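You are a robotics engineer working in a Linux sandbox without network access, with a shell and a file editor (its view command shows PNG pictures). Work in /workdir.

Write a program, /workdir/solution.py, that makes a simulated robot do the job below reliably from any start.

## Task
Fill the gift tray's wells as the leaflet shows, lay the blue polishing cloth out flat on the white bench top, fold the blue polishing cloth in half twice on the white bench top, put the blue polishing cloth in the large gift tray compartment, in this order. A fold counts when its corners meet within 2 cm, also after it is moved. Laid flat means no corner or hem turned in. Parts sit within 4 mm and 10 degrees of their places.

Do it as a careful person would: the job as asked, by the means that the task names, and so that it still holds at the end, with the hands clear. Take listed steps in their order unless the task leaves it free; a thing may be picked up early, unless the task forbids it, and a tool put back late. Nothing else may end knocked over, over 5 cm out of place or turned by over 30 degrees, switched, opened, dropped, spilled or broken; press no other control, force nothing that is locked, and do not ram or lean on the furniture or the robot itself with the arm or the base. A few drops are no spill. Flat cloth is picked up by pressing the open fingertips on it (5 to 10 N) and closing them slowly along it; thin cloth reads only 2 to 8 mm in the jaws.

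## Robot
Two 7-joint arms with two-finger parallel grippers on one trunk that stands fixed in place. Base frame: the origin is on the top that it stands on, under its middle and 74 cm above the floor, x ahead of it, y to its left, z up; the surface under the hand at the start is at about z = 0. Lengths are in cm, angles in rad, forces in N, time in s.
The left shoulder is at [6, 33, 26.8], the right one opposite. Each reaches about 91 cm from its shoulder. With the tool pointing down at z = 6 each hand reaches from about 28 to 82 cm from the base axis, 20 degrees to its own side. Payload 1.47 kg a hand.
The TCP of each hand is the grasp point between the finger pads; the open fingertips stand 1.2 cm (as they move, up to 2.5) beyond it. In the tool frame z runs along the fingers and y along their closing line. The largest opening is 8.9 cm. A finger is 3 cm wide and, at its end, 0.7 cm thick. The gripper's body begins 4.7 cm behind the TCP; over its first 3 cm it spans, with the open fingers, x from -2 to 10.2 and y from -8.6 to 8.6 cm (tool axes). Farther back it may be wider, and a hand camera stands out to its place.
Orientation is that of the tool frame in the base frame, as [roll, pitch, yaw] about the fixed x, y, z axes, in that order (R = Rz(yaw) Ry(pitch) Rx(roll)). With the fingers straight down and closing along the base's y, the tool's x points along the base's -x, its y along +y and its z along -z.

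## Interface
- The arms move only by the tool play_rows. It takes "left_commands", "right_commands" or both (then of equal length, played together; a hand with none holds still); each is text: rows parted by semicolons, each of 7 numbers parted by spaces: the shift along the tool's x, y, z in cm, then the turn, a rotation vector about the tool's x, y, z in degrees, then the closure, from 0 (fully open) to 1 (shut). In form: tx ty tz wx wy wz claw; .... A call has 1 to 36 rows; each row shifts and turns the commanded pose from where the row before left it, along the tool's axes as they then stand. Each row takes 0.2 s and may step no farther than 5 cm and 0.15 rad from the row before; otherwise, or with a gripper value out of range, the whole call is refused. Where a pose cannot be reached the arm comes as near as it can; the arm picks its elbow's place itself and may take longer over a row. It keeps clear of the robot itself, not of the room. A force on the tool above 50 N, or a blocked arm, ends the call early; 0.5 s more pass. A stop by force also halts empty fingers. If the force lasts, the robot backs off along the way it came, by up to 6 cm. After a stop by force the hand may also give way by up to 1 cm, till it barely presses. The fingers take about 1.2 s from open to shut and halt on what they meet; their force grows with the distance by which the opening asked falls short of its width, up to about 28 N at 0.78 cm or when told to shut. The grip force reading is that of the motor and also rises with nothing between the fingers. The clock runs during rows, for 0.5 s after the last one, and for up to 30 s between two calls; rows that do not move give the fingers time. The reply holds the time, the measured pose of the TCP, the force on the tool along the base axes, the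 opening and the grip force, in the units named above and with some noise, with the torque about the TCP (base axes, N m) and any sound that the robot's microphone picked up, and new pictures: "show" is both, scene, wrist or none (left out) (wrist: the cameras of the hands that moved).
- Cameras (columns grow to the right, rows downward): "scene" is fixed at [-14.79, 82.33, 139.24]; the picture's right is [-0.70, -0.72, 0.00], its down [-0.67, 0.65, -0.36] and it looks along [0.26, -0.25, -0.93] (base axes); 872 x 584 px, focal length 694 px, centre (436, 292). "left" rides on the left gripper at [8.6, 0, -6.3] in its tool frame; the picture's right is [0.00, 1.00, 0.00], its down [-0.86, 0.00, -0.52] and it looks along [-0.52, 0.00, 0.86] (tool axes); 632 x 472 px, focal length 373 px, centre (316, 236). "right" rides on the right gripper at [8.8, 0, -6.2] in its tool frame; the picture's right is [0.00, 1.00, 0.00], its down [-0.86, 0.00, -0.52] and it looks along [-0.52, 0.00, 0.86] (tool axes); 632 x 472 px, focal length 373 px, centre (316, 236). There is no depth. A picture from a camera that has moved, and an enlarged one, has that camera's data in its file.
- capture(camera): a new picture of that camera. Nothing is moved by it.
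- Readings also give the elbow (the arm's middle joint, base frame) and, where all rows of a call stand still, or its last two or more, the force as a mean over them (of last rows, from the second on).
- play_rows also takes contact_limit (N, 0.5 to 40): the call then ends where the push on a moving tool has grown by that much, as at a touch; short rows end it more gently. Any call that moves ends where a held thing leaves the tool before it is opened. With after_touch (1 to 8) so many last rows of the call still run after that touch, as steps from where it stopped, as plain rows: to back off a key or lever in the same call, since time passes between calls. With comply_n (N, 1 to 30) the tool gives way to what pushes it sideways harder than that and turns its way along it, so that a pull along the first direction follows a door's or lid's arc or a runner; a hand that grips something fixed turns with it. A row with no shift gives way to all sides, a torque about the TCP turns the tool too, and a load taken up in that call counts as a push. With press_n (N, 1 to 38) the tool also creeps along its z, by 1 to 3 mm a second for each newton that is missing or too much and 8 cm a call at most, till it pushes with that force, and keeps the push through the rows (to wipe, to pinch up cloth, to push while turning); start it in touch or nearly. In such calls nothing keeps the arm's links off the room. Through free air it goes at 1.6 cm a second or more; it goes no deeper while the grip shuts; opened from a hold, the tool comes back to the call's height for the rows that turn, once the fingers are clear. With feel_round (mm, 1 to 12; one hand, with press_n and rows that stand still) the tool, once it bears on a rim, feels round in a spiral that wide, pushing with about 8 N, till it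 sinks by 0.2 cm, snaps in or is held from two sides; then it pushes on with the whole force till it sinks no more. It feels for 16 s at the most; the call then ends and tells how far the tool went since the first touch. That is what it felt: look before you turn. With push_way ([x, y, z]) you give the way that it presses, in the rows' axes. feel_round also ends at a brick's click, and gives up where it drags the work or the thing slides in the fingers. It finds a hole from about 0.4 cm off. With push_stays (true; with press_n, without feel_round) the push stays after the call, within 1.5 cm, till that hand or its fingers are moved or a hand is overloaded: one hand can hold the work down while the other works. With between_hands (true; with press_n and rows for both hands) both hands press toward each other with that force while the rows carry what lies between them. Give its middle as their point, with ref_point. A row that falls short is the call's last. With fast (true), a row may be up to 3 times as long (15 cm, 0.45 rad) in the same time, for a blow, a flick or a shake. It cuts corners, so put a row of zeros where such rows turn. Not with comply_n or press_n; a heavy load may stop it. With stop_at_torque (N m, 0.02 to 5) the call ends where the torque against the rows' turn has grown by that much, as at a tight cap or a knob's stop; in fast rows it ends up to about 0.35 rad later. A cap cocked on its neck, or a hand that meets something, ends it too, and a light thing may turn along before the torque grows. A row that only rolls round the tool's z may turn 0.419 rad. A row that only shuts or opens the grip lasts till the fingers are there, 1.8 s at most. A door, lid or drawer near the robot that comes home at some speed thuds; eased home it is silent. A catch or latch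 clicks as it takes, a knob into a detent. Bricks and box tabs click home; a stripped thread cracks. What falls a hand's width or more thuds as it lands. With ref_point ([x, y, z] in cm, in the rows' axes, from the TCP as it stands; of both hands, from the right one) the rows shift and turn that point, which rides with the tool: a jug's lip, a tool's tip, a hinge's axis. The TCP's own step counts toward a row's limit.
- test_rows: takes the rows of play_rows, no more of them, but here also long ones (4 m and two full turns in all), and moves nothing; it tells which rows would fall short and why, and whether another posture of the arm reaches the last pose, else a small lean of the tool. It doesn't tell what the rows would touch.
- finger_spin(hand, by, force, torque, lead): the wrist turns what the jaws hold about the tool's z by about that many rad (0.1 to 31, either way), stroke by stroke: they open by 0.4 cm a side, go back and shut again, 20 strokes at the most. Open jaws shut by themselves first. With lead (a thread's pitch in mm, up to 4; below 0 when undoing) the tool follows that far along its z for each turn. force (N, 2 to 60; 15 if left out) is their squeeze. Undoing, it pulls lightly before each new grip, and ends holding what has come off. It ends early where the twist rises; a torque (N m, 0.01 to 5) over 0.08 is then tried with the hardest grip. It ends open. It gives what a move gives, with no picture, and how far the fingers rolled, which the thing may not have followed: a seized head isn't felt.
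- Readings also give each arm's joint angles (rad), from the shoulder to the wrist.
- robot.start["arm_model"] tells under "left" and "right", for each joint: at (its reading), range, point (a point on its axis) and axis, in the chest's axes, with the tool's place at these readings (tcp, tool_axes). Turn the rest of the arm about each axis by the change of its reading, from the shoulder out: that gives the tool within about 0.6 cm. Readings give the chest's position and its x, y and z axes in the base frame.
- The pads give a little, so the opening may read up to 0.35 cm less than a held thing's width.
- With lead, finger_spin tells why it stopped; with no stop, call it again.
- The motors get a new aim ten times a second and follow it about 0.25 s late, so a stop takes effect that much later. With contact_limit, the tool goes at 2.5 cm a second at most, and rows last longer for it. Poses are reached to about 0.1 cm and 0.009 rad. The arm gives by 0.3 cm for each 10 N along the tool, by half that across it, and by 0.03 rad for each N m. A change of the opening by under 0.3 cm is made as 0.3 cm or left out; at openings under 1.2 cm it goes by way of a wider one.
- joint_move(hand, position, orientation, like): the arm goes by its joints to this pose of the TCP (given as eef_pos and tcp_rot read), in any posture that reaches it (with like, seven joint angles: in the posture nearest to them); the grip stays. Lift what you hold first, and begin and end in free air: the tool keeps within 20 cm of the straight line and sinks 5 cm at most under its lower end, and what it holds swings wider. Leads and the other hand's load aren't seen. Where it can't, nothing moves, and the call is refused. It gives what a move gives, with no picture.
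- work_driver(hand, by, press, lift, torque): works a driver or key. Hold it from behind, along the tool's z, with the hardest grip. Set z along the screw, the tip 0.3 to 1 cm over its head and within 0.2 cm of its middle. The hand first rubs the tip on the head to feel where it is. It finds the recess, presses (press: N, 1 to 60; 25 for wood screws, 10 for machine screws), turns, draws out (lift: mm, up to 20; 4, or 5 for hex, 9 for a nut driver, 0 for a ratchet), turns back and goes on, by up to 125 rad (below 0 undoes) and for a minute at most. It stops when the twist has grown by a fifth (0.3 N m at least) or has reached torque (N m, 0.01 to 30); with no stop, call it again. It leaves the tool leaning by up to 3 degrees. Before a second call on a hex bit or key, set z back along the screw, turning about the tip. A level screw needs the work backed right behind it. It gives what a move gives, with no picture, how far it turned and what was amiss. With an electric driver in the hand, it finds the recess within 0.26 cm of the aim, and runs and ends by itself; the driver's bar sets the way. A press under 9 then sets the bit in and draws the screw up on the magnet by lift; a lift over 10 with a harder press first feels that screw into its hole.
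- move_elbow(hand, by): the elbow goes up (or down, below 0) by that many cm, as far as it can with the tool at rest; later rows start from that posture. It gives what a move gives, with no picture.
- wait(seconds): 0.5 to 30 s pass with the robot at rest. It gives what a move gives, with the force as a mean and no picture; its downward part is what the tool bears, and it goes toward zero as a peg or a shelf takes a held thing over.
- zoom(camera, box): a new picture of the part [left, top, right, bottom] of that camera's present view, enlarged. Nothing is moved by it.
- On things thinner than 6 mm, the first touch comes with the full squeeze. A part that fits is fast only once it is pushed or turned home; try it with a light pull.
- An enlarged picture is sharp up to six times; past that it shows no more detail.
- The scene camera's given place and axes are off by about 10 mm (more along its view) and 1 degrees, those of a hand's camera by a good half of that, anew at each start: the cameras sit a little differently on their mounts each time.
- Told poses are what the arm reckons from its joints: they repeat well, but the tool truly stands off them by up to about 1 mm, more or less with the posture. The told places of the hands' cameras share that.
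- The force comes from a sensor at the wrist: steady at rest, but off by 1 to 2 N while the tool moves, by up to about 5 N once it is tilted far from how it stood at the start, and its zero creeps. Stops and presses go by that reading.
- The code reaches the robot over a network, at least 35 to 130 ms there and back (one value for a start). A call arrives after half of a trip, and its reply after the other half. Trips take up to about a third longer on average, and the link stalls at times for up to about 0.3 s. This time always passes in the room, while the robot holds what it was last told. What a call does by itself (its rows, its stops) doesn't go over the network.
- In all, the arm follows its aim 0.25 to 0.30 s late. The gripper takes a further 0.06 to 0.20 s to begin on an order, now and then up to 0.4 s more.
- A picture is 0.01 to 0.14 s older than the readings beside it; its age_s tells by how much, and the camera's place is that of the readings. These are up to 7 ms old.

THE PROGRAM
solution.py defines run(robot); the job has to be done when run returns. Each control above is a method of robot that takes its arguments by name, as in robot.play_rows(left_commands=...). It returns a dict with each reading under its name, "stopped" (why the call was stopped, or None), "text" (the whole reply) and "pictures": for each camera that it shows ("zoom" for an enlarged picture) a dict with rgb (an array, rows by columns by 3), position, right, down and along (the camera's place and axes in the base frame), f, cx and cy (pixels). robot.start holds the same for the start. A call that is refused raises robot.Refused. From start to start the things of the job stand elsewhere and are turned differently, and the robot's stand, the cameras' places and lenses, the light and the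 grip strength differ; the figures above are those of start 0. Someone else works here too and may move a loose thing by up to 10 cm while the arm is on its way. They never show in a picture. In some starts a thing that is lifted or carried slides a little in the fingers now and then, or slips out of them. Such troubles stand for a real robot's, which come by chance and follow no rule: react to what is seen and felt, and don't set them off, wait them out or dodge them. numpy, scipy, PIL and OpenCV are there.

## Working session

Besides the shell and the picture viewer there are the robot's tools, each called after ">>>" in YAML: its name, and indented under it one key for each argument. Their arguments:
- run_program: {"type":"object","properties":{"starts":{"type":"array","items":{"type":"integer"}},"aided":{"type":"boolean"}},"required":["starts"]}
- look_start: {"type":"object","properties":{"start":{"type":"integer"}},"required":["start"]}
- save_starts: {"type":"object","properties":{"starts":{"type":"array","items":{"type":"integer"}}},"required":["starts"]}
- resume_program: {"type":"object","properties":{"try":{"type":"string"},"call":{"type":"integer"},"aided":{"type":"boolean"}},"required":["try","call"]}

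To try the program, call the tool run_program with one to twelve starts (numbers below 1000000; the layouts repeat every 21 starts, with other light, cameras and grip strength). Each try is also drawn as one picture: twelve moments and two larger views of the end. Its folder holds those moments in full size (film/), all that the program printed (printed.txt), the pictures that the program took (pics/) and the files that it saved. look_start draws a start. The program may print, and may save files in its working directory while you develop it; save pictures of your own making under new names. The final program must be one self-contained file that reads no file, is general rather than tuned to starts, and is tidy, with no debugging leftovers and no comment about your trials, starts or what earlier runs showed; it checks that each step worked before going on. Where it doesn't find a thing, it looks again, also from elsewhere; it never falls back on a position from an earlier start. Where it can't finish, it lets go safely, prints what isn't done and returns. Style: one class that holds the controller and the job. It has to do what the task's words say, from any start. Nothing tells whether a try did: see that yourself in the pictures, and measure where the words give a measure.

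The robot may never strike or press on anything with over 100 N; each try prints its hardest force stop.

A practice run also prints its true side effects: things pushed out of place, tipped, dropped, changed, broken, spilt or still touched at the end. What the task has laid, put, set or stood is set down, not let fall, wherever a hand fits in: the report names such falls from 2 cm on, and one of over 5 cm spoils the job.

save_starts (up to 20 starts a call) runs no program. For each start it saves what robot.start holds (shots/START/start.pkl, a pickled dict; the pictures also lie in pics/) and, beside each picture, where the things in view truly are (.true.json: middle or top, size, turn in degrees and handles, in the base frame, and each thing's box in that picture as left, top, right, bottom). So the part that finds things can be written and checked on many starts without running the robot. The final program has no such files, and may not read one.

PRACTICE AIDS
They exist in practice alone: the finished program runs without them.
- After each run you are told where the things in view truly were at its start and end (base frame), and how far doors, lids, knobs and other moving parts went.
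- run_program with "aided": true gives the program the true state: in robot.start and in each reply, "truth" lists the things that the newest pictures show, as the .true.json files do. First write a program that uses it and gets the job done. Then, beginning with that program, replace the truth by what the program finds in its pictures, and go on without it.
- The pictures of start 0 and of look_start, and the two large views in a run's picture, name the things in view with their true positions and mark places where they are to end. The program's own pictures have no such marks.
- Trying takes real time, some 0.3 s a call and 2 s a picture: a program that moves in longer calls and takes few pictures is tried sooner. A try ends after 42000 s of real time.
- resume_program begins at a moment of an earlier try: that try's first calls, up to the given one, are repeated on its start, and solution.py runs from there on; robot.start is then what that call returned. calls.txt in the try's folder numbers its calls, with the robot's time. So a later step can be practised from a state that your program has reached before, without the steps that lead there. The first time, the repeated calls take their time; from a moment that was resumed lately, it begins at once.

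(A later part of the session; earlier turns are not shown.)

>>> run_program:
  starts: [51,52,53,54,55,56,57,58,59,60,61,62]
  aided: true

```text
start 51: the program ran to its end; ended at 1136 s after 545 calls; force stops 0; side effects: none; picture: runs/096_start51/film.png
truly, at the start (base frame, cm): gift tray middle [15.0, 74.0, 1.1], turned -75.0 degrees; napkin ring middle [31.2, 50.0, 1.4], turned -95.0 degrees; thimble middle [34.2, 33.5, 1.4], turned -115.0 degrees; napkin ring middle [37.9, 64.7, 1.4], turned -90.0 degrees; pill pot middle [38.3, 43.2, 1.6], turned -102.0 degrees; polish phial middle [49.6, 45.0, 2.6], turned -76.0 degrees; brooch mount middle [24.7, 98.0, 1.3], turned -74.0 degrees; blue polishing cloth middle [19.5, 44.7, 1.6], its own corners [[13.7, 49.4, 0.1], [9.6, 43.4, 1.0], [29.2, 41.0, 0.1], [22.7, 53.4, 0.1]], 26% lying open; white bench top top [29.6, 19.2, 0.0], turned -90.0 degrees; large gift tray compartment top [9.0, 72.4, 0.4], turned -75.0 degrees; yellow t-shirt middle [19.9, -7.1, 3.2], its own corners (two of the hem, then the upper outer ends) [[12.0, -7.5, 0.1], [19.2, -6.7, 0.1], [24.8, -16.9, 0.1], [14.4, 0.6, 0.1]], the middle of its top edge [28.3, -9.3, 0.5], 20% lying open
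truly, at the end (base frame, cm): gift tray middle [15.0, 73.9, 1.1], turned -75.0 degrees; napkin ring middle [19.7, 81.8, 1.9], turned -96.0 degrees; thimble middle [21.4, 75.6, 1.9], turned -115.0 degrees; napkin ring middle [23.1, 69.4, 1.9], turned -104.0 degrees; pill pot middle [25.8, 83.3, 2.1], turned 168.0 degrees; polish phial middle [27.3, 77.3, 3.1], turned -62.0 degrees; brooch mount middle [29.0, 70.9, 1.8], turned -75.0 degrees; blue polishing cloth middle [7.6, 72.5, 1.0], its own corners [[11.8, 81.1, 0.6], [10.7, 80.8, 0.6], [12.0, 81.4, 1.7], [12.0, 81.7, 1.0]], 25% lying open; large gift tray compartment top [9.0, 72.3, 0.4], turned -75.0 degrees; yellow t-shirt middle [19.9, -7.1, 3.2], its own corners (two of the hem, then the upper outer ends) [[12.0, -7.5, 0.1], [19.2, -6.7, 0.1], [24.8, -16.9, 0.1], [14.4, 0.6, 0.1]], the middle of its top edge [28.3, -9.3, 0.5], 20% lying open; leaflet middle [52.5, 71.4, 13.3], turned -87.0 degrees
DONE

start 52: the program ran to its end; ended at 2531 s after 1207 calls; force stops 0; side effects: polishing cloth is still touched; picture: runs/096_start52/film.png
truly, at the start (base frame, cm): gift tray middle [24.9, 80.3, 1.1], turned -89.0 degrees; napkin ring middle [33.2, 41.3, 1.4], turned -97.0 degrees; thimble middle [40.9, 29.3, 1.4], turned -88.0 degrees; napkin ring middle [31.5, 56.0, 1.4], turned -83.0 degrees; pill pot middle [44.9, 37.1, 1.6], turned -89.0 degrees; polish phial middle [38.7, 61.0, 2.6], turned -83.0 degrees; brooch mount middle [12.9, 96.8, 1.3], turned -71.0 degrees; blue polishing cloth middle [19.5, 44.7, 1.6], its own corners [[13.7, 49.4, 0.1], [9.6, 43.4, 1.0], [29.2, 41.0, 0.1], [22.7, 53.4, 0.1]], 26% lying open; white bench top top [29.6, 19.2, 0.0], turned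 -90.0 degrees; large gift tray compartment top [18.7, 80.2, 0.4], turned -89.0 degrees; yellow t-shirt middle [19.9, -7.1, 3.2], its own corners (two of the hem, then the upper outer ends) [[12.0, -7.5, 0.1], [19.2, -6.7, 0.1], [24.8, -16.9, 0.1], [14.4, 0.6, 0.1]], the middle of its top edge [28.3, -9.3, 0.5], 20% lying open
truly, at the end (base frame, cm): gift tray middle [24.9, 80.2, 1.1], turned -89.0 degrees; napkin ring middle [31.4, 86.7, 1.9], turned -98.0 degrees; thimble middle [31.6, 80.3, 1.9], turned -103.0 degrees; napkin ring middle [31.5, 73.9, 1.9], turned -98.0 degrees; pill pot middle [37.5, 86.8, 2.1], turned -163.0 degrees; polish phial middle [37.6, 80.3, 3.1], turned -83.0 degrees; brooch mount middle [37.6, 74.0, 1.8], turned -89.0 degrees; blue polishing cloth middle [34.7, 22.9, 0.2], its own corners [[18.3, 13.2, 0.2], [27.6, 39.8, 0.1], [51.4, 33.1, 0.7], [41.3, 6.9, 2.7]], 87% lying open; white bench top top [29.6, 19.2, 0.0], turned -90.0 degrees; large gift tray compartment top [18.7, 80.2, 0.4], turned -89.0 degrees; yellow t-shirt middle [19.9, -7.1, 3.2], its own corners (two of the hem, then the upper outer ends) [[12.0, -7.5, 0.1], [19.2, -6.7, 0.1], [24.8, -16.9, 0.1], [14.4, 0.6, 0.1]], the middle of its top edge [28.3, -9.3, 0.5], 20% lying open; leaflet middle [53.1, 67.6, 13.3], turned -89.0 degrees
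FAIL TimeoutError('cap')

start 53: the program ran to its end; ended at 2270 s after 1053 calls; force stops 0; side effects: polishing cloth is still touched; picture: runs/096_start53/film.png
truly, at the start (base frame, cm): gift tray middle [15.0, 78.2, 1.1], turned -91.0 degrees; napkin ring middle [26.8, 54.3, 1.4], turned -104.0 degrees; thimble middle [33.0, 47.3, 1.4], turned -53.0 degrees; napkin ring middle [35.7, 69.5, 1.4], turned -110.0 degrees; pill pot middle [29.1, 33.1, 1.6], turned -98.0 degrees; polish phial middle [34.8, 62.6, 2.6], turned -94.0 degrees; brooch mount middle [25.1, 95.2, 1.3], turned -101.0 degrees; blue polishing cloth middle [19.5, 44.7, 1.6], its own corners [[13.7, 49.4, 0.1], [9.6, 43.4, 1.0], [29.2, 41.0, 0.1], [22.7, 53.4, 0.1]], 26% lying open; white bench top top [29.6, 19.2, 0.0], turned -90.0 degrees; large gift tray compartment top [8.7, 78.4, 0.4], turned -91.0 degrees; yellow t-shirt middle [19.9, -7.1, 3.2], its own corners (two of the hem, then the upper outer ends) [[12.0, -7.5, 0.1], [19.2, -6.7, 0.1], [24.8, -16.9, 0.1], [14.4, 0.6, 0.1]], the middle of its top edge [28.3, -9.3, 0.5], 20% lying open
truly, at the end (base frame, cm): gift tray middle [15.0, 78.2, 1.1], turned -91.0 degrees; napkin ring middle [21.8, 84.5, 1.9], turned -115.0 degrees; thimble middle [21.6, 78.0, 1.9], turned -68.0 degrees; napkin ring middle [21.5, 71.7, 1.9], turned -109.0 degrees; pill pot middle [27.8, 84.4, 2.1], turned -99.0 degrees; blue polishing cloth middle [35.0, 25.6, 0.4], its own corners [[28.5, 44.5, 0.1], [20.8, 19.5, 0.5], [40.4, 10.0, 3.0], [49.7, 30.0, 2.2]], 90% lying open; white bench top top [29.6, 19.2, 0.0], turned -90.0 degrees; large gift tray compartment top [8.8, 78.3, 0.4], turned -91.0 degrees; yellow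 t-shirt middle [19.9, -7.1, 3.2], its own corners (two of the hem, then the upper outer ends) [[12.0, -7.5, 0.1], [19.2, -6.7, 0.1], [24.8, -16.9, 0.1], [14.4, 0.6, 0.1]], the middle of its top edge [28.3, -9.3, 0.5], 20% lying open; leaflet middle [52.1, 68.8, 13.3], turned -87.0 degrees
FAIL TimeoutError('cap')

start 54: the program ran to its end; ended at 2348 s after 1072 calls; force stops 0; side effects: polishing cloth is still touched; picture: runs/096_start54/film.png
truly, at the start (base frame, cm): gift tray middle [14.8, 70.1, 1.1], turned -89.0 degrees; napkin ring middle [46.3, 39.4, 1.4], turned -96.0 degrees; thimble middle [34.2, 31.3, 1.4], turned -99.0 degrees; pill pot middle [37.3, 43.7, 1.6], turned -57.0 degrees; polish phial middle [38.7, 61.4, 2.6], turned -96.0 degrees; brooch mount middle [22.2, 87.4, 1.3], turned -58.0 degrees; blue polishing cloth middle [19.5, 44.7, 1.6], its own corners [[13.7, 49.4, 0.1], [9.6, 43.4, 1.0], [29.2, 41.0, 0.1], [22.7, 53.4, 0.1]], 26% lying open; white bench top top [29.6, 19.2, 0.0], turned -90.0 degrees; large gift tray compartment top [8.6, 70.0, 0.4], turned -89.0 degrees; yellow t-shirt middle [19.9, -7.1, 3.2], its own corners (two of the hem, then the upper outer ends) [[12.0, -7.5, 0.1], [19.2, -6.7, 0.1], [24.8, -16.9, 0.1], [14.4, 0.6, 0.1]], the middle of its top edge [28.3, -9.3, 0.5], 20% lying open
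truly, at the end (base frame, cm): gift tray middle [14.8, 70.1, 1.1], turned -89.0 degrees; polish phial middle [27.5, 70.3, 3.1], turned -97.0 degrees; brooch mount middle [27.6, 63.9, 1.8], turned -90.0 degrees; blue polishing cloth middle [34.6, 26.5, 0.2], its own corners [[41.3, 7.0, 0.8], [19.9, 22.1, 0.0], [29.0, 42.0, 0.2], [52.3, 32.5, 1.5]], 92% lying open; white bench top top [29.6, 19.2, 0.0], turned -90.0 degrees; yellow t-shirt middle [19.9, -7.1, 3.2], its own corners (two of the hem, then the upper outer ends) [[12.0, -7.5, 0.1], [19.2, -6.7, 0.1], [24.8, -16.9, 0.1], [14.4, 0.6, 0.1]], the middle of its top edge [28.3, -9.3, 0.5], 20% lying open; leaflet middle [52.6, 72.5, 13.3], turned -91.0 degrees
FAIL TimeoutError('cap')

start 55: the program ran to its end; ended at 2313 s after 1121 calls; force stops 0; side effects: none; picture: runs/096_start55/film.png
truly, at the start (base frame, cm): gift tray middle [22.8, 80.4, 1.1], turned -95.0 degrees; napkin ring middle [29.4, 58.1, 1.4], turned -91.0 degrees; thimble middle [32.0, 25.1, 1.4], turned -76.0 degrees; napkin ring middle [34.8, 64.9, 1.4], turned -70.0 degrees; pill pot middle [42.9, 38.7, 1.6], turned -109.0 degrees; polish phial middle [43.1, 45.4, 2.6], turned -81.0 degrees; brooch mount middle [11.8, 95.6, 1.3], turned -85.0 degrees; blue polishing cloth middle [19.5, 44.7, 1.6], its own corners [[13.6, 49.4, 0.1], [9.6, 43.4, 1.0], [29.2, 41.0, 0.1], [22.7, 53.4, 0.1]], 26% lying open; white bench top top [29.6, 19.2, 0.0], turned -90.0 degrees; large gift tray compartment top [16.6, 80.9, 0.4], turned -95.0 degrees; yellow t-shirt middle [19.9, -7.1, 3.2], its own corners (two of the hem, then the upper outer ends) [[12.0, -7.5, 0.1], [19.2, -6.7, 0.1], [24.8, -16.9, 0.1], [14.4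, 0.6, 0.1]], the middle of its top edge [28.3, -9.3, 0.5], 20% lying open
truly, at the end (base frame, cm): gift tray middle [22.8, 80.4, 1.1], turned -95.0 degrees; napkin ring middle [28.8, 73.5, 1.9], turned -106.0 degrees; thimble middle [29.4, 79.9, 1.9], turned -90.0 degrees; brooch mount middle [35.0, 72.9, 1.8], turned -5.0 degrees; blue polishing cloth middle [20.7, 48.9, 0.4], its own corners [[36.5, 54.1, 0.1], [7.8, 58.0, 0.9], [10.8, 57.1, 0.1], [34.6, 48.3, 0.6]], 50% lying open; white bench top top [29.6, 19.2, 0.0], turned -90.0 degrees; large gift tray compartment top [16.6, 80.9, 0.4], turned -95.0 degrees; yellow t-shirt middle [19.9, -7.1, 3.2], its own corners (two of the hem, then the upper outer ends) [[12.0, -7.5, 0.1], [19.2, -6.7, 0.1], [24.8, -16.9, 0.1], [14.4, 0.6, 0.1]], the middle of its top edge [28.3, -9.3, 0.5], 20% lying open; leaflet middle [52.1, 73.4, 13.3], turned -92.0 degrees
FAIL TimeoutError('cap')

start 56: the program ran to its end; ended at 1770 s after 862 calls; force stops 0; side effects: none; picture: runs/096_start56/film.png
truly, at the start (base frame, cm): gift tray middle [14.9, 71.1, 1.1], turned -92.0 degrees; napkin ring middle [36.1, 49.4, 1.4], turned -109.0 degrees; thimble middle [30.4, 24.3, 1.4], turned -89.0 degrees; napkin ring middle [36.3, 67.4, 1.4], turned -83.0 degrees; pill pot middle [30.4, 31.7, 1.6], turned -124.0 degrees; polish phial middle [35.7, 58.0, 2.6], turned -80.0 degrees; brooch mount middle [3.9, 86.7, 1.3], turned -104.0 degrees; blue polishing cloth middle [19.5, 44.7, 1.6], its own corners [[13.7, 49.4, 0.1], [9.6, 43.4, 1.0], [29.2, 41.0, 0.1], [22.7, 53.4, 0.1]], 26% lying open; white bench top top [29.6, 19.2, 0.0], turned -90.0 degrees; large gift tray compartment top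 [8.7, 71.3, 0.4], turned -92.0 degrees; yellow t-shirt middle [19.9, -7.1, 3.2], its own corners (two of the hem, then the upper outer ends) [[12.0, -7.5, 0.1], [19.2, -6.7, 0.1], [24.8, -16.9, 0.1], [14.4, 0.6, 0.1]], the middle of its top edge [28.3, -9.3, 0.5], 20% lying open
truly, at the end (base frame, cm): gift tray middle [15.0, 71.1, 1.1], turned -92.0 degrees; napkin ring middle [21.8, 77.3, 1.9], turned -123.0 degrees; thimble middle [21.6, 70.9, 1.9], turned -104.0 degrees; napkin ring middle [21.4, 64.5, 1.9], turned -98.0 degrees; pill pot middle [27.9, 77.2, 2.1], turned -124.0 degrees; polish phial middle [27.7, 70.7, 3.1], turned -80.0 degrees; brooch mount middle [27.5, 64.3, 1.8], turned -92.0 degrees; blue polishing cloth middle [7.3, 71.5, 0.8], its own corners [[14.1, 78.4, 1.2], [13.9, 78.1, 1.4], [13.2, 78.9, 1.1], [13.5, 78.9, 1.2]], 26% lying open; white bench top top [29.6, 19.2, 0.0], turned -90.0 degrees; large gift tray compartment top [8.8, 71.3, 0.4], turned -92.0 degrees; yellow t-shirt middle [19.9, -7.1, 3.2], its own corners (two of the hem, then the upper outer ends) [[12.0, -7.5, 0.1], [19.2, -6.7, 0.1], [24.8, -16.9, 0.1], [14.4, 0.6, 0.1]], the middle of its top edge [28.3, -9.3, 0.5], 20% lying open; leaflet middle [51.6, 63.0, 13.3], turned -90.0 degrees
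DONE

start 57: the program ran to its end; ended at 346 s after 231 calls; force stops 0; side effects: none; picture: runs/096_start57/film.png
truly, at the start (base frame, cm): gift tray middle [16.4, 70.4, 1.1], turned -87.0 degrees; napkin ring middle [34.5, 51.3, 1.4], turned -61.0 degrees; thimble middle [36.1, 44.8, 1.4], turned -70.0 degrees; napkin ring middle [38.1, 69.9, 1.4], turned -86.0 degrees; pill pot middle [26.1, 32.1, 1.6], turned -68.0 degrees; polish phial middle [37.9, 59.2, 2.6], turned -89.0 degrees; brooch mount middle [9.2, 94.3, 1.3], turned -89.0 degrees; blue polishing cloth middle [19.5, 44.7, 1.6], its own corners [[13.7, 49.4, 0.1], [9.6, 43.4, 1.0], [29.2, 41.0, 0.1], [22.7, 53.4, 0.1]], 26% lying open; white bench top top [29.6, 19.2, 0.0], turned -90.0 degrees; large gift tray compartment top [10.1, 70.1, 0.4], turned -87.0 degrees; yellow t-shirt middle [19.9, -7.1, 3.2], its own corners (two of the hem, then the upper outer ends) [[12.0, -7.5, 0.1], [19.2, -6.7, 0.1], [24.8, -16.9, 0.1], [14.4, 0.6, 0.1]], the middle of its top edge [28.3, -9.3, 0.5], 20% lying open
truly, at the end (base frame, cm): gift tray middle [16.4, 70.4, 1.1], turned -87.0 degrees; thimble middle [36.1, 44.8, 1.4], turned -70.0 degrees; napkin ring middle [38.1, 69.9, 1.4], turned -86.0 degrees; pill pot middle [12.0, 70.4, 2.1], turned 23.0 degrees; blue polishing cloth middle [19.5, 44.7, 1.6], its own corners [[13.7, 49.4, 0.1], [9.6, 43.4, 1.0], [29.2, 41.0, 0.1], [22.7, 53.4, 0.1]], 26% lying open; white bench top top [29.6, 19.2, 0.0], turned -90.0 degrees; large gift tray compartment top [10.1, 70.1, 0.4], turned -87.0 degrees; yellow t-shirt middle [19.9, -7.1, 3.2], its own corners (two of the hem, then the upper outer ends) [[12.0, -7.5, 0.1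], [19.2, -6.7, 0.1], [24.8, -16.9, 0.1], [14.4, 0.6, 0.1]], the middle of its top edge [28.3, -9.3, 0.5], 20% lying open; leaflet middle [52.1, 72.1, 13.3], turned -88.0 degrees
FAIL RuntimeError("the pot couldn't be seated")

start 58: the program ran to its end; ended at 2435 s after 1105 calls; force stops 0; side effects: polishing cloth is still touched; picture: runs/096_start58/film.png
truly, at the start (base frame, cm): gift tray middle [16.3, 73.0, 1.1], turned -93.0 degrees; napkin ring middle [37.5, 50.2, 1.4], turned -75.0 degrees; thimble middle [35.0, 39.5, 1.4], turned -111.0 degrees; napkin ring middle [25.9, 58.0, 1.4], turned -98.0 degrees; pill pot middle [29.4, 51.1, 1.6], turned -95.0 degrees; polish phial middle [38.1, 60.3, 2.6], turned -76.0 degrees; brooch mount middle [20.4, 88.4, 1.3], turned -129.0 degrees; blue polishing cloth middle [19.5, 44.7, 1.6], its own corners [[13.7, 49.4, 0.1], [9.6, 43.4, 1.0], [29.2, 41.0, 0.1], [22.7, 53.4, 0.1]], 26% lying open; white bench top top [29.6, 19.2, 0.0], turned -90.0 degrees; large gift tray compartment top [10.0, 73.3, 0.4], turned -93.0 degrees; yellow t-shirt middle [19.9, -7.1, 3.2], its own corners (two of the hem, then the upper outer ends) [[12.0, -7.5, 0.1], [19.2, -6.7, 0.1], [24.8, -16.9, 0.1], [14.4, 0.6, 0.1]], the middle of its top edge [28.3, -9.3, 0.5], 20% lying open
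truly, at the end (base frame, cm): gift tray middle [16.3, 72.9, 1.1], turned -93.0 degrees; thimble middle [22.8, 72.5, 1.9], turned -125.0 degrees; napkin ring middle [23.3, 78.9, 1.9], turned -128.0 degrees; pill pot middle [29.5, 78.6, 2.1], turned 175.0 degrees; blue polishing cloth middle [36.5, 20.4, 0.3], its own corners [[43.6, 6.4, 1.2], [21.6, 11.1, 0.1], [27.6, 38.7, 0.1], [54.2, 28.1, 0.1]], 88% lying open; white bench top top [29.6, 19.2, 0.0], turned -90.0 degrees; large gift tray compartment top [10.1, 73.2, 0.4], turned -93.0 degrees; yellow t-shirt middle [19.9, -7.1, 3.2], its own corners (two of the hem, then the upper outer ends) [[12.0, -7.5, 0.1], [19.2, -6.7, 0.1], [24.8, -16.9, 0.1], [14.4, 0.6, 0.1]], the middle of its top edge [28.3, -9.3, 0.5], 20% lying open
FAIL TimeoutError('cap')

start 59: the program ran to its end; ended at 1399 s after 712 calls; force stops 0; side effects: none; picture: runs/096_start59/film.png
truly, at the start (base frame, cm): gift tray middle [15.7, 76.9, 1.1], turned -93.0 degrees; napkin ring middle [45.7, 46.1, 1.4], turned -96.0 degrees; thimble middle [33.5, 24.6, 1.4], turned -91.0 degrees; napkin ring middle [30.7, 56.6, 1.4], turned -63.0 degrees; pill pot middle [37.7, 43.9, 1.6], turned -99.0 degrees; polish phial middle [39.3, 59.9, 2.6], turned -77.0 degrees; brooch mount middle [25.5, 94.2, 1.3], turned -112.0 degrees; blue polishing cloth middle [19.5, 44.7, 1.6], its own corners [[13.7, 49.4, 0.1], [9.6, 43.4, 1.0], [29.2, 41.0, 0.1], [22.7, 53.4, 0.1]], 26% lying open; white bench top top [29.6, 19.2, 0.0], turned -90.0 degrees; large gift tray compartment top [9.5, 77.3, 0.4], turned -93.0 degrees; yellow t-shirt middle [19.9, -7.1, 3.2], its own corners (two of the hem, then the upper outer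 ends) [[12.0, -7.5, 0.1], [19.2, -6.7, 0.1], [24.8, -16.9, 0.1], [14.4, 0.6, 0.1]], the middle of its top edge [28.3, -9.3, 0.5], 20% lying open
truly, at the end (base frame, cm): gift tray middle [15.8, 77.0, 1.1], turned -93.0 degrees; napkin ring middle [22.1, 70.3, 1.9], turned -93.0 degrees; thimble middle [22.4, 76.7, 1.9], turned -105.0 degrees; napkin ring middle [22.7, 83.0, 1.9], turned -78.0 degrees; pill pot middle [28.8, 82.7, 2.1], turned 157.0 degrees; polish phial middle [28.5, 76.3, 3.1], turned -77.0 degrees; brooch mount middle [28.2, 69.9, 1.8], turned -93.0 degrees; blue polishing cloth middle [8.2, 77.6, 0.9], its own corners [[14.0, 85.1, 0.6], [14.4, 84.6, 0.9], [15.1, 85.1, 1.1], [14.6, 84.3, 1.4]], 26% lying open; large gift tray compartment top [9.5, 77.3, 0.4], turned -93.0 degrees; yellow t-shirt middle [19.9, -7.1, 3.2], its own corners (two of the hem, then the upper outer ends) [[12.0, -7.5, 0.1], [19.2, -6.7, 0.1], [24.8, -16.9, 0.1], [14.4, 0.6, 0.1]], the middle of its top edge [28.3, -9.3, 0.5], 20% lying open; leaflet middle [52.7, 74.1, 13.3], turned -91.0 degrees
DONE

start 60: the program ran to its end; ended at 281 s after 183 calls; force stops 0; side effects: none; picture: runs/096_start60/film.png
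truly, at the start (base frame, cm): gift tray middle [14.7, 68.6, 1.1], turned -81.0 degrees; napkin ring middle [48.5, 38.5, 1.4], turned -78.0 degrees; thimble middle [37.7, 27.0, 1.4], turned -66.0 degrees; napkin ring middle [36.2, 68.7, 1.4], turned -73.0 degrees; pill pot middle [38.9, 44.3, 1.6], turned -122.0 degrees; polish phial middle [30.5, 49.9, 2.6], turned -78.0 degrees; brooch mount middle [13.7, 90.0, 1.3], turned -102.0 degrees; blue polishing cloth middle [19.5, 44.7, 1.6], its own corners [[13.7, 49.4, 0.1], [9.6, 43.4, 1.0], [29.2, 41.0, 0.1], [22.7, 53.4, 0.1]], 26% lying open; white bench top top [29.6, 19.2, 0.0], turned -90.0 degrees; large gift tray compartment top [8.5, 67.6, 0.4], turned -81.0 degrees; yellow t-shirt middle [19.9, -7.1, 3.2], its own corners (two of the hem, then the upper outer ends) [[12.0, -7.5, 0.1], [19.2, -6.7, 0.1], [24.8, -16.9, 0.1], [14.4, 0.6, 0.1]], the middle of its top edge [28.3, -9.3, 0.5], 20% lying open
truly, at the end (base frame, cm): gift tray middle [14.8, 68.6, 1.1], turned -81.0 degrees; napkin ring middle [48.6, 33.9, 1.9], turned 16.0 degrees; thimble middle [21.2, 69.6, 1.9], turned -66.0 degrees; napkin ring middle [20.3, 76.0, 1.9], turned -103.0 degrees; pill pot middle [26.3, 76.9, 2.1], turned 133.0 degrees; polish phial middle [27.3, 70.7, 3.1], turned -71.0 degrees; brooch mount middle [28.3, 64.3, 1.8], turned -81.0 degrees; blue polishing cloth middle [19.5, 44.7, 1.6], its own corners [[13.7, 49.4, 0.1], [9.6, 43.4, 1.0], [29.2, 41.0, 0.1], [22.7, 53.4, 0.1]], 26% lying open; white bench top top [29.6, 19.2, 0.0], turned -90.0 degrees; large gift tray compartment top [8.6, 67.7, 0.4], turned -81.0 degrees; yellow t-shirt middle [19.9, -7.1, 3.2], its own corners (two of the hem, then the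 upper outer ends) [[12.0, -7.5, 0.1], [19.2, -6.7, 0.1], [24.8, -16.9, 0.1], [14.4, 0.6, 0.1]], the middle of its top edge [28.3, -9.3, 0.5], 20% lying open; leaflet middle [50.6, 73.0, 13.3], turned -89.0 degrees
FAIL RuntimeError('no upright ring was found')

start 61: the program ran to its end; ended at 2518 s after 1360 calls; force stops 0; side effects: none; picture: runs/096_start61/film.png
truly, at the start (base frame, cm): gift tray middle [13.9, 77.6, 1.1], turned -82.0 degrees; napkin ring middle [33.3, 50.1, 1.4], turned -52.0 degrees; thimble middle [39.2, 33.8, 1.4], turned -88.0 degrees; napkin ring middle [39.6, 66.6, 1.4], turned -102.0 degrees; pill pot middle [33.7, 42.8, 1.6], turned -66.0 degrees; polish phial middle [32.5, 59.2, 2.6], turned -78.0 degrees; brooch mount middle [19.9, 95.6, 1.3], turned -92.0 degrees; blue polishing cloth middle [19.5, 44.7, 1.6], its own corners [[13.7, 49.4, 0.1], [9.6, 43.4, 1.0], [29.2, 41.0, 0.1], [22.7, 53.4, 0.1]], 26% lying open; white bench top top [29.6, 19.2, 0.0], turned -90.0 degrees; large gift tray compartment top [7.7, 76.7, 0.4], turned -82.0 degrees; yellow t-shirt middle [19.9, -7.1, 3.2], its own corners (two of the hem, then the upper outer ends) [[12.0, -7.5, 0.1], [19.2, -6.7, 0.1], [24.8, -16.9, 0.1], [14.4, 0.6, 0.1]], the middle of its top edge [28.3, -9.3, 0.5], 20% lying open
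truly, at the end (base frame, cm): gift tray middle [14.0, 77.6, 1.1], turned -82.0 degrees; napkin ring middle [19.6, 84.9, 1.9], turned -67.0 degrees; thimble middle [20.4, 78.5, 1.9], turned -88.0 degrees; napkin ring middle [21.4, 72.2, 1.9], turned -87.0 degrees; pill pot middle [25.7, 85.7, 2.1], turned -126.0 degrees; polish phial middle [26.5, 79.4, 3.1], turned -77.0 degrees; brooch mount middle [27.6, 73.1, 1.8], turned -82.0 degrees; blue polishing cloth middle [9.8, 74.8, 1.9], its own corners [[10.8, 86.8, 1.2], [18.5, 64.9, 0.1], [3.4, 68.4, 0.6], [8.6, 86.5, 0.6]], 32% lying open; white bench top top [29.6, 19.2, 0.0], turned -90.0 degrees; large gift tray compartment top [7.8, 76.7, 0.4], turned -82.0 degrees; leaflet middle [53.1, 68.0, 13.3], turned -90.0 degrees; folded yellow t-shirt middle [16.7, -49.5, 3.1], turned -89.0 degrees; yellow t-shirt middle [19.9, -7.1, 3.2], its own corners (two of the hem, then the upper outer ends) [[12.0, -7.5, 0.1], [19.2, -6.7, 0.1], [24.8, -16.9, 0.1], [14.4, 0.6, 0.1]], the middle of its top edge [28.3, -9.3, 0.5], 20% lying open; folded yellow t-shirt middle [16.6, -50.3, 1.0], turned -91.0 degrees
FAIL RuntimeError("the cloth couldn't be laid flat")

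start 62: the program ran to its end; ended at 1937 s after 912 calls; force stops 0; side effects: polishing cloth is still touched; picture: runs/096_start62/film.png
truly, at the start (base frame, cm): gift tray middle [17.0, 71.0, 1.1], turned -91.0 degrees; napkin ring middle [44.6, 38.6, 1.4], turned -110.0 degrees; thimble middle [30.4, 31.5, 1.4], turned -62.0 degrees; napkin ring middle [38.3, 68.0, 1.4], turned -80.0 degrees; pill pot middle [34.0, 41.2, 1.6], turned -107.0 degrees; polish phial middle [31.7, 53.7, 2.6], turned -107.0 degrees; brooch mount middle [21.5, 89.5, 1.3], turned -82.0 degrees; blue polishing cloth middle [19.5, 44.7, 1.6], its own corners [[13.7, 49.4, 0.1], [9.6, 43.4, 1.0], [29.2, 41.0, 0.1], [22.7, 53.4, 0.1]], 26% lying open; white bench top top [29.6, 19.2, 0.0], turned -90.0 degrees; large gift tray compartment top [10.8, 71.0, 0.4], turned -91.0 degrees; yellow t-shirt middle [19.9, -7.1, 3.2], its own corners (two of the hem, then the upper outer ends) [[12.0, -7.5, 0.1], [19.2, -6.7, 0.1], [24.8, -16.9, 0.1], [14.4, 0.6, 0.1]], the middle of its top edge [28.3, -9.3, 0.5], 20% lying open
truly, at the end (base frame, cm): gift tray middle [17.1, 70.9, 1.1], turned -91.0 degrees; napkin ring middle [23.6, 64.5, 1.9], turned -125.0 degrees; thimble middle [23.8, 70.8, 1.9], turned -63.0 degrees; napkin ring middle [23.8, 77.3, 1.9], turned -153.0 degrees; pill pot middle [30.0, 77.2, 2.1], turned 179.0 degrees; polish phial middle [29.9, 70.7, 3.1], turned -107.0 degrees; brooch mount middle [29.7, 64.3, 1.8], turned -91.0 degrees; blue polishing cloth middle [35.6, 21.8, 0.7], its own corners [[49.5, 30.1, 3.3], [27.9, 35.0, 0.5], [21.0, 9.4, 0.1], [37.6, 10.9, 1.2]], 73% lying open; white bench top top [29.6, 19.2, 0.0], turned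 -90.0 degrees; large gift tray compartment top [10.9, 71.0, 0.4], turned -91.0 degrees; yellow t-shirt middle [19.9, -7.1, 3.2], its own corners (two of the hem, then the upper outer ends) [[12.0, -7.5, 0.1], [19.2, -6.7, 0.1], [24.8, -16.9, 0.1], [14.4, 0.6, 0.1]], the middle of its top edge [28.3, -9.3, 0.5], 20% lying open; leaflet middle [52.1, 75.0, 13.3], turned -89.0 degrees
FAIL TimeoutError('cap')
```

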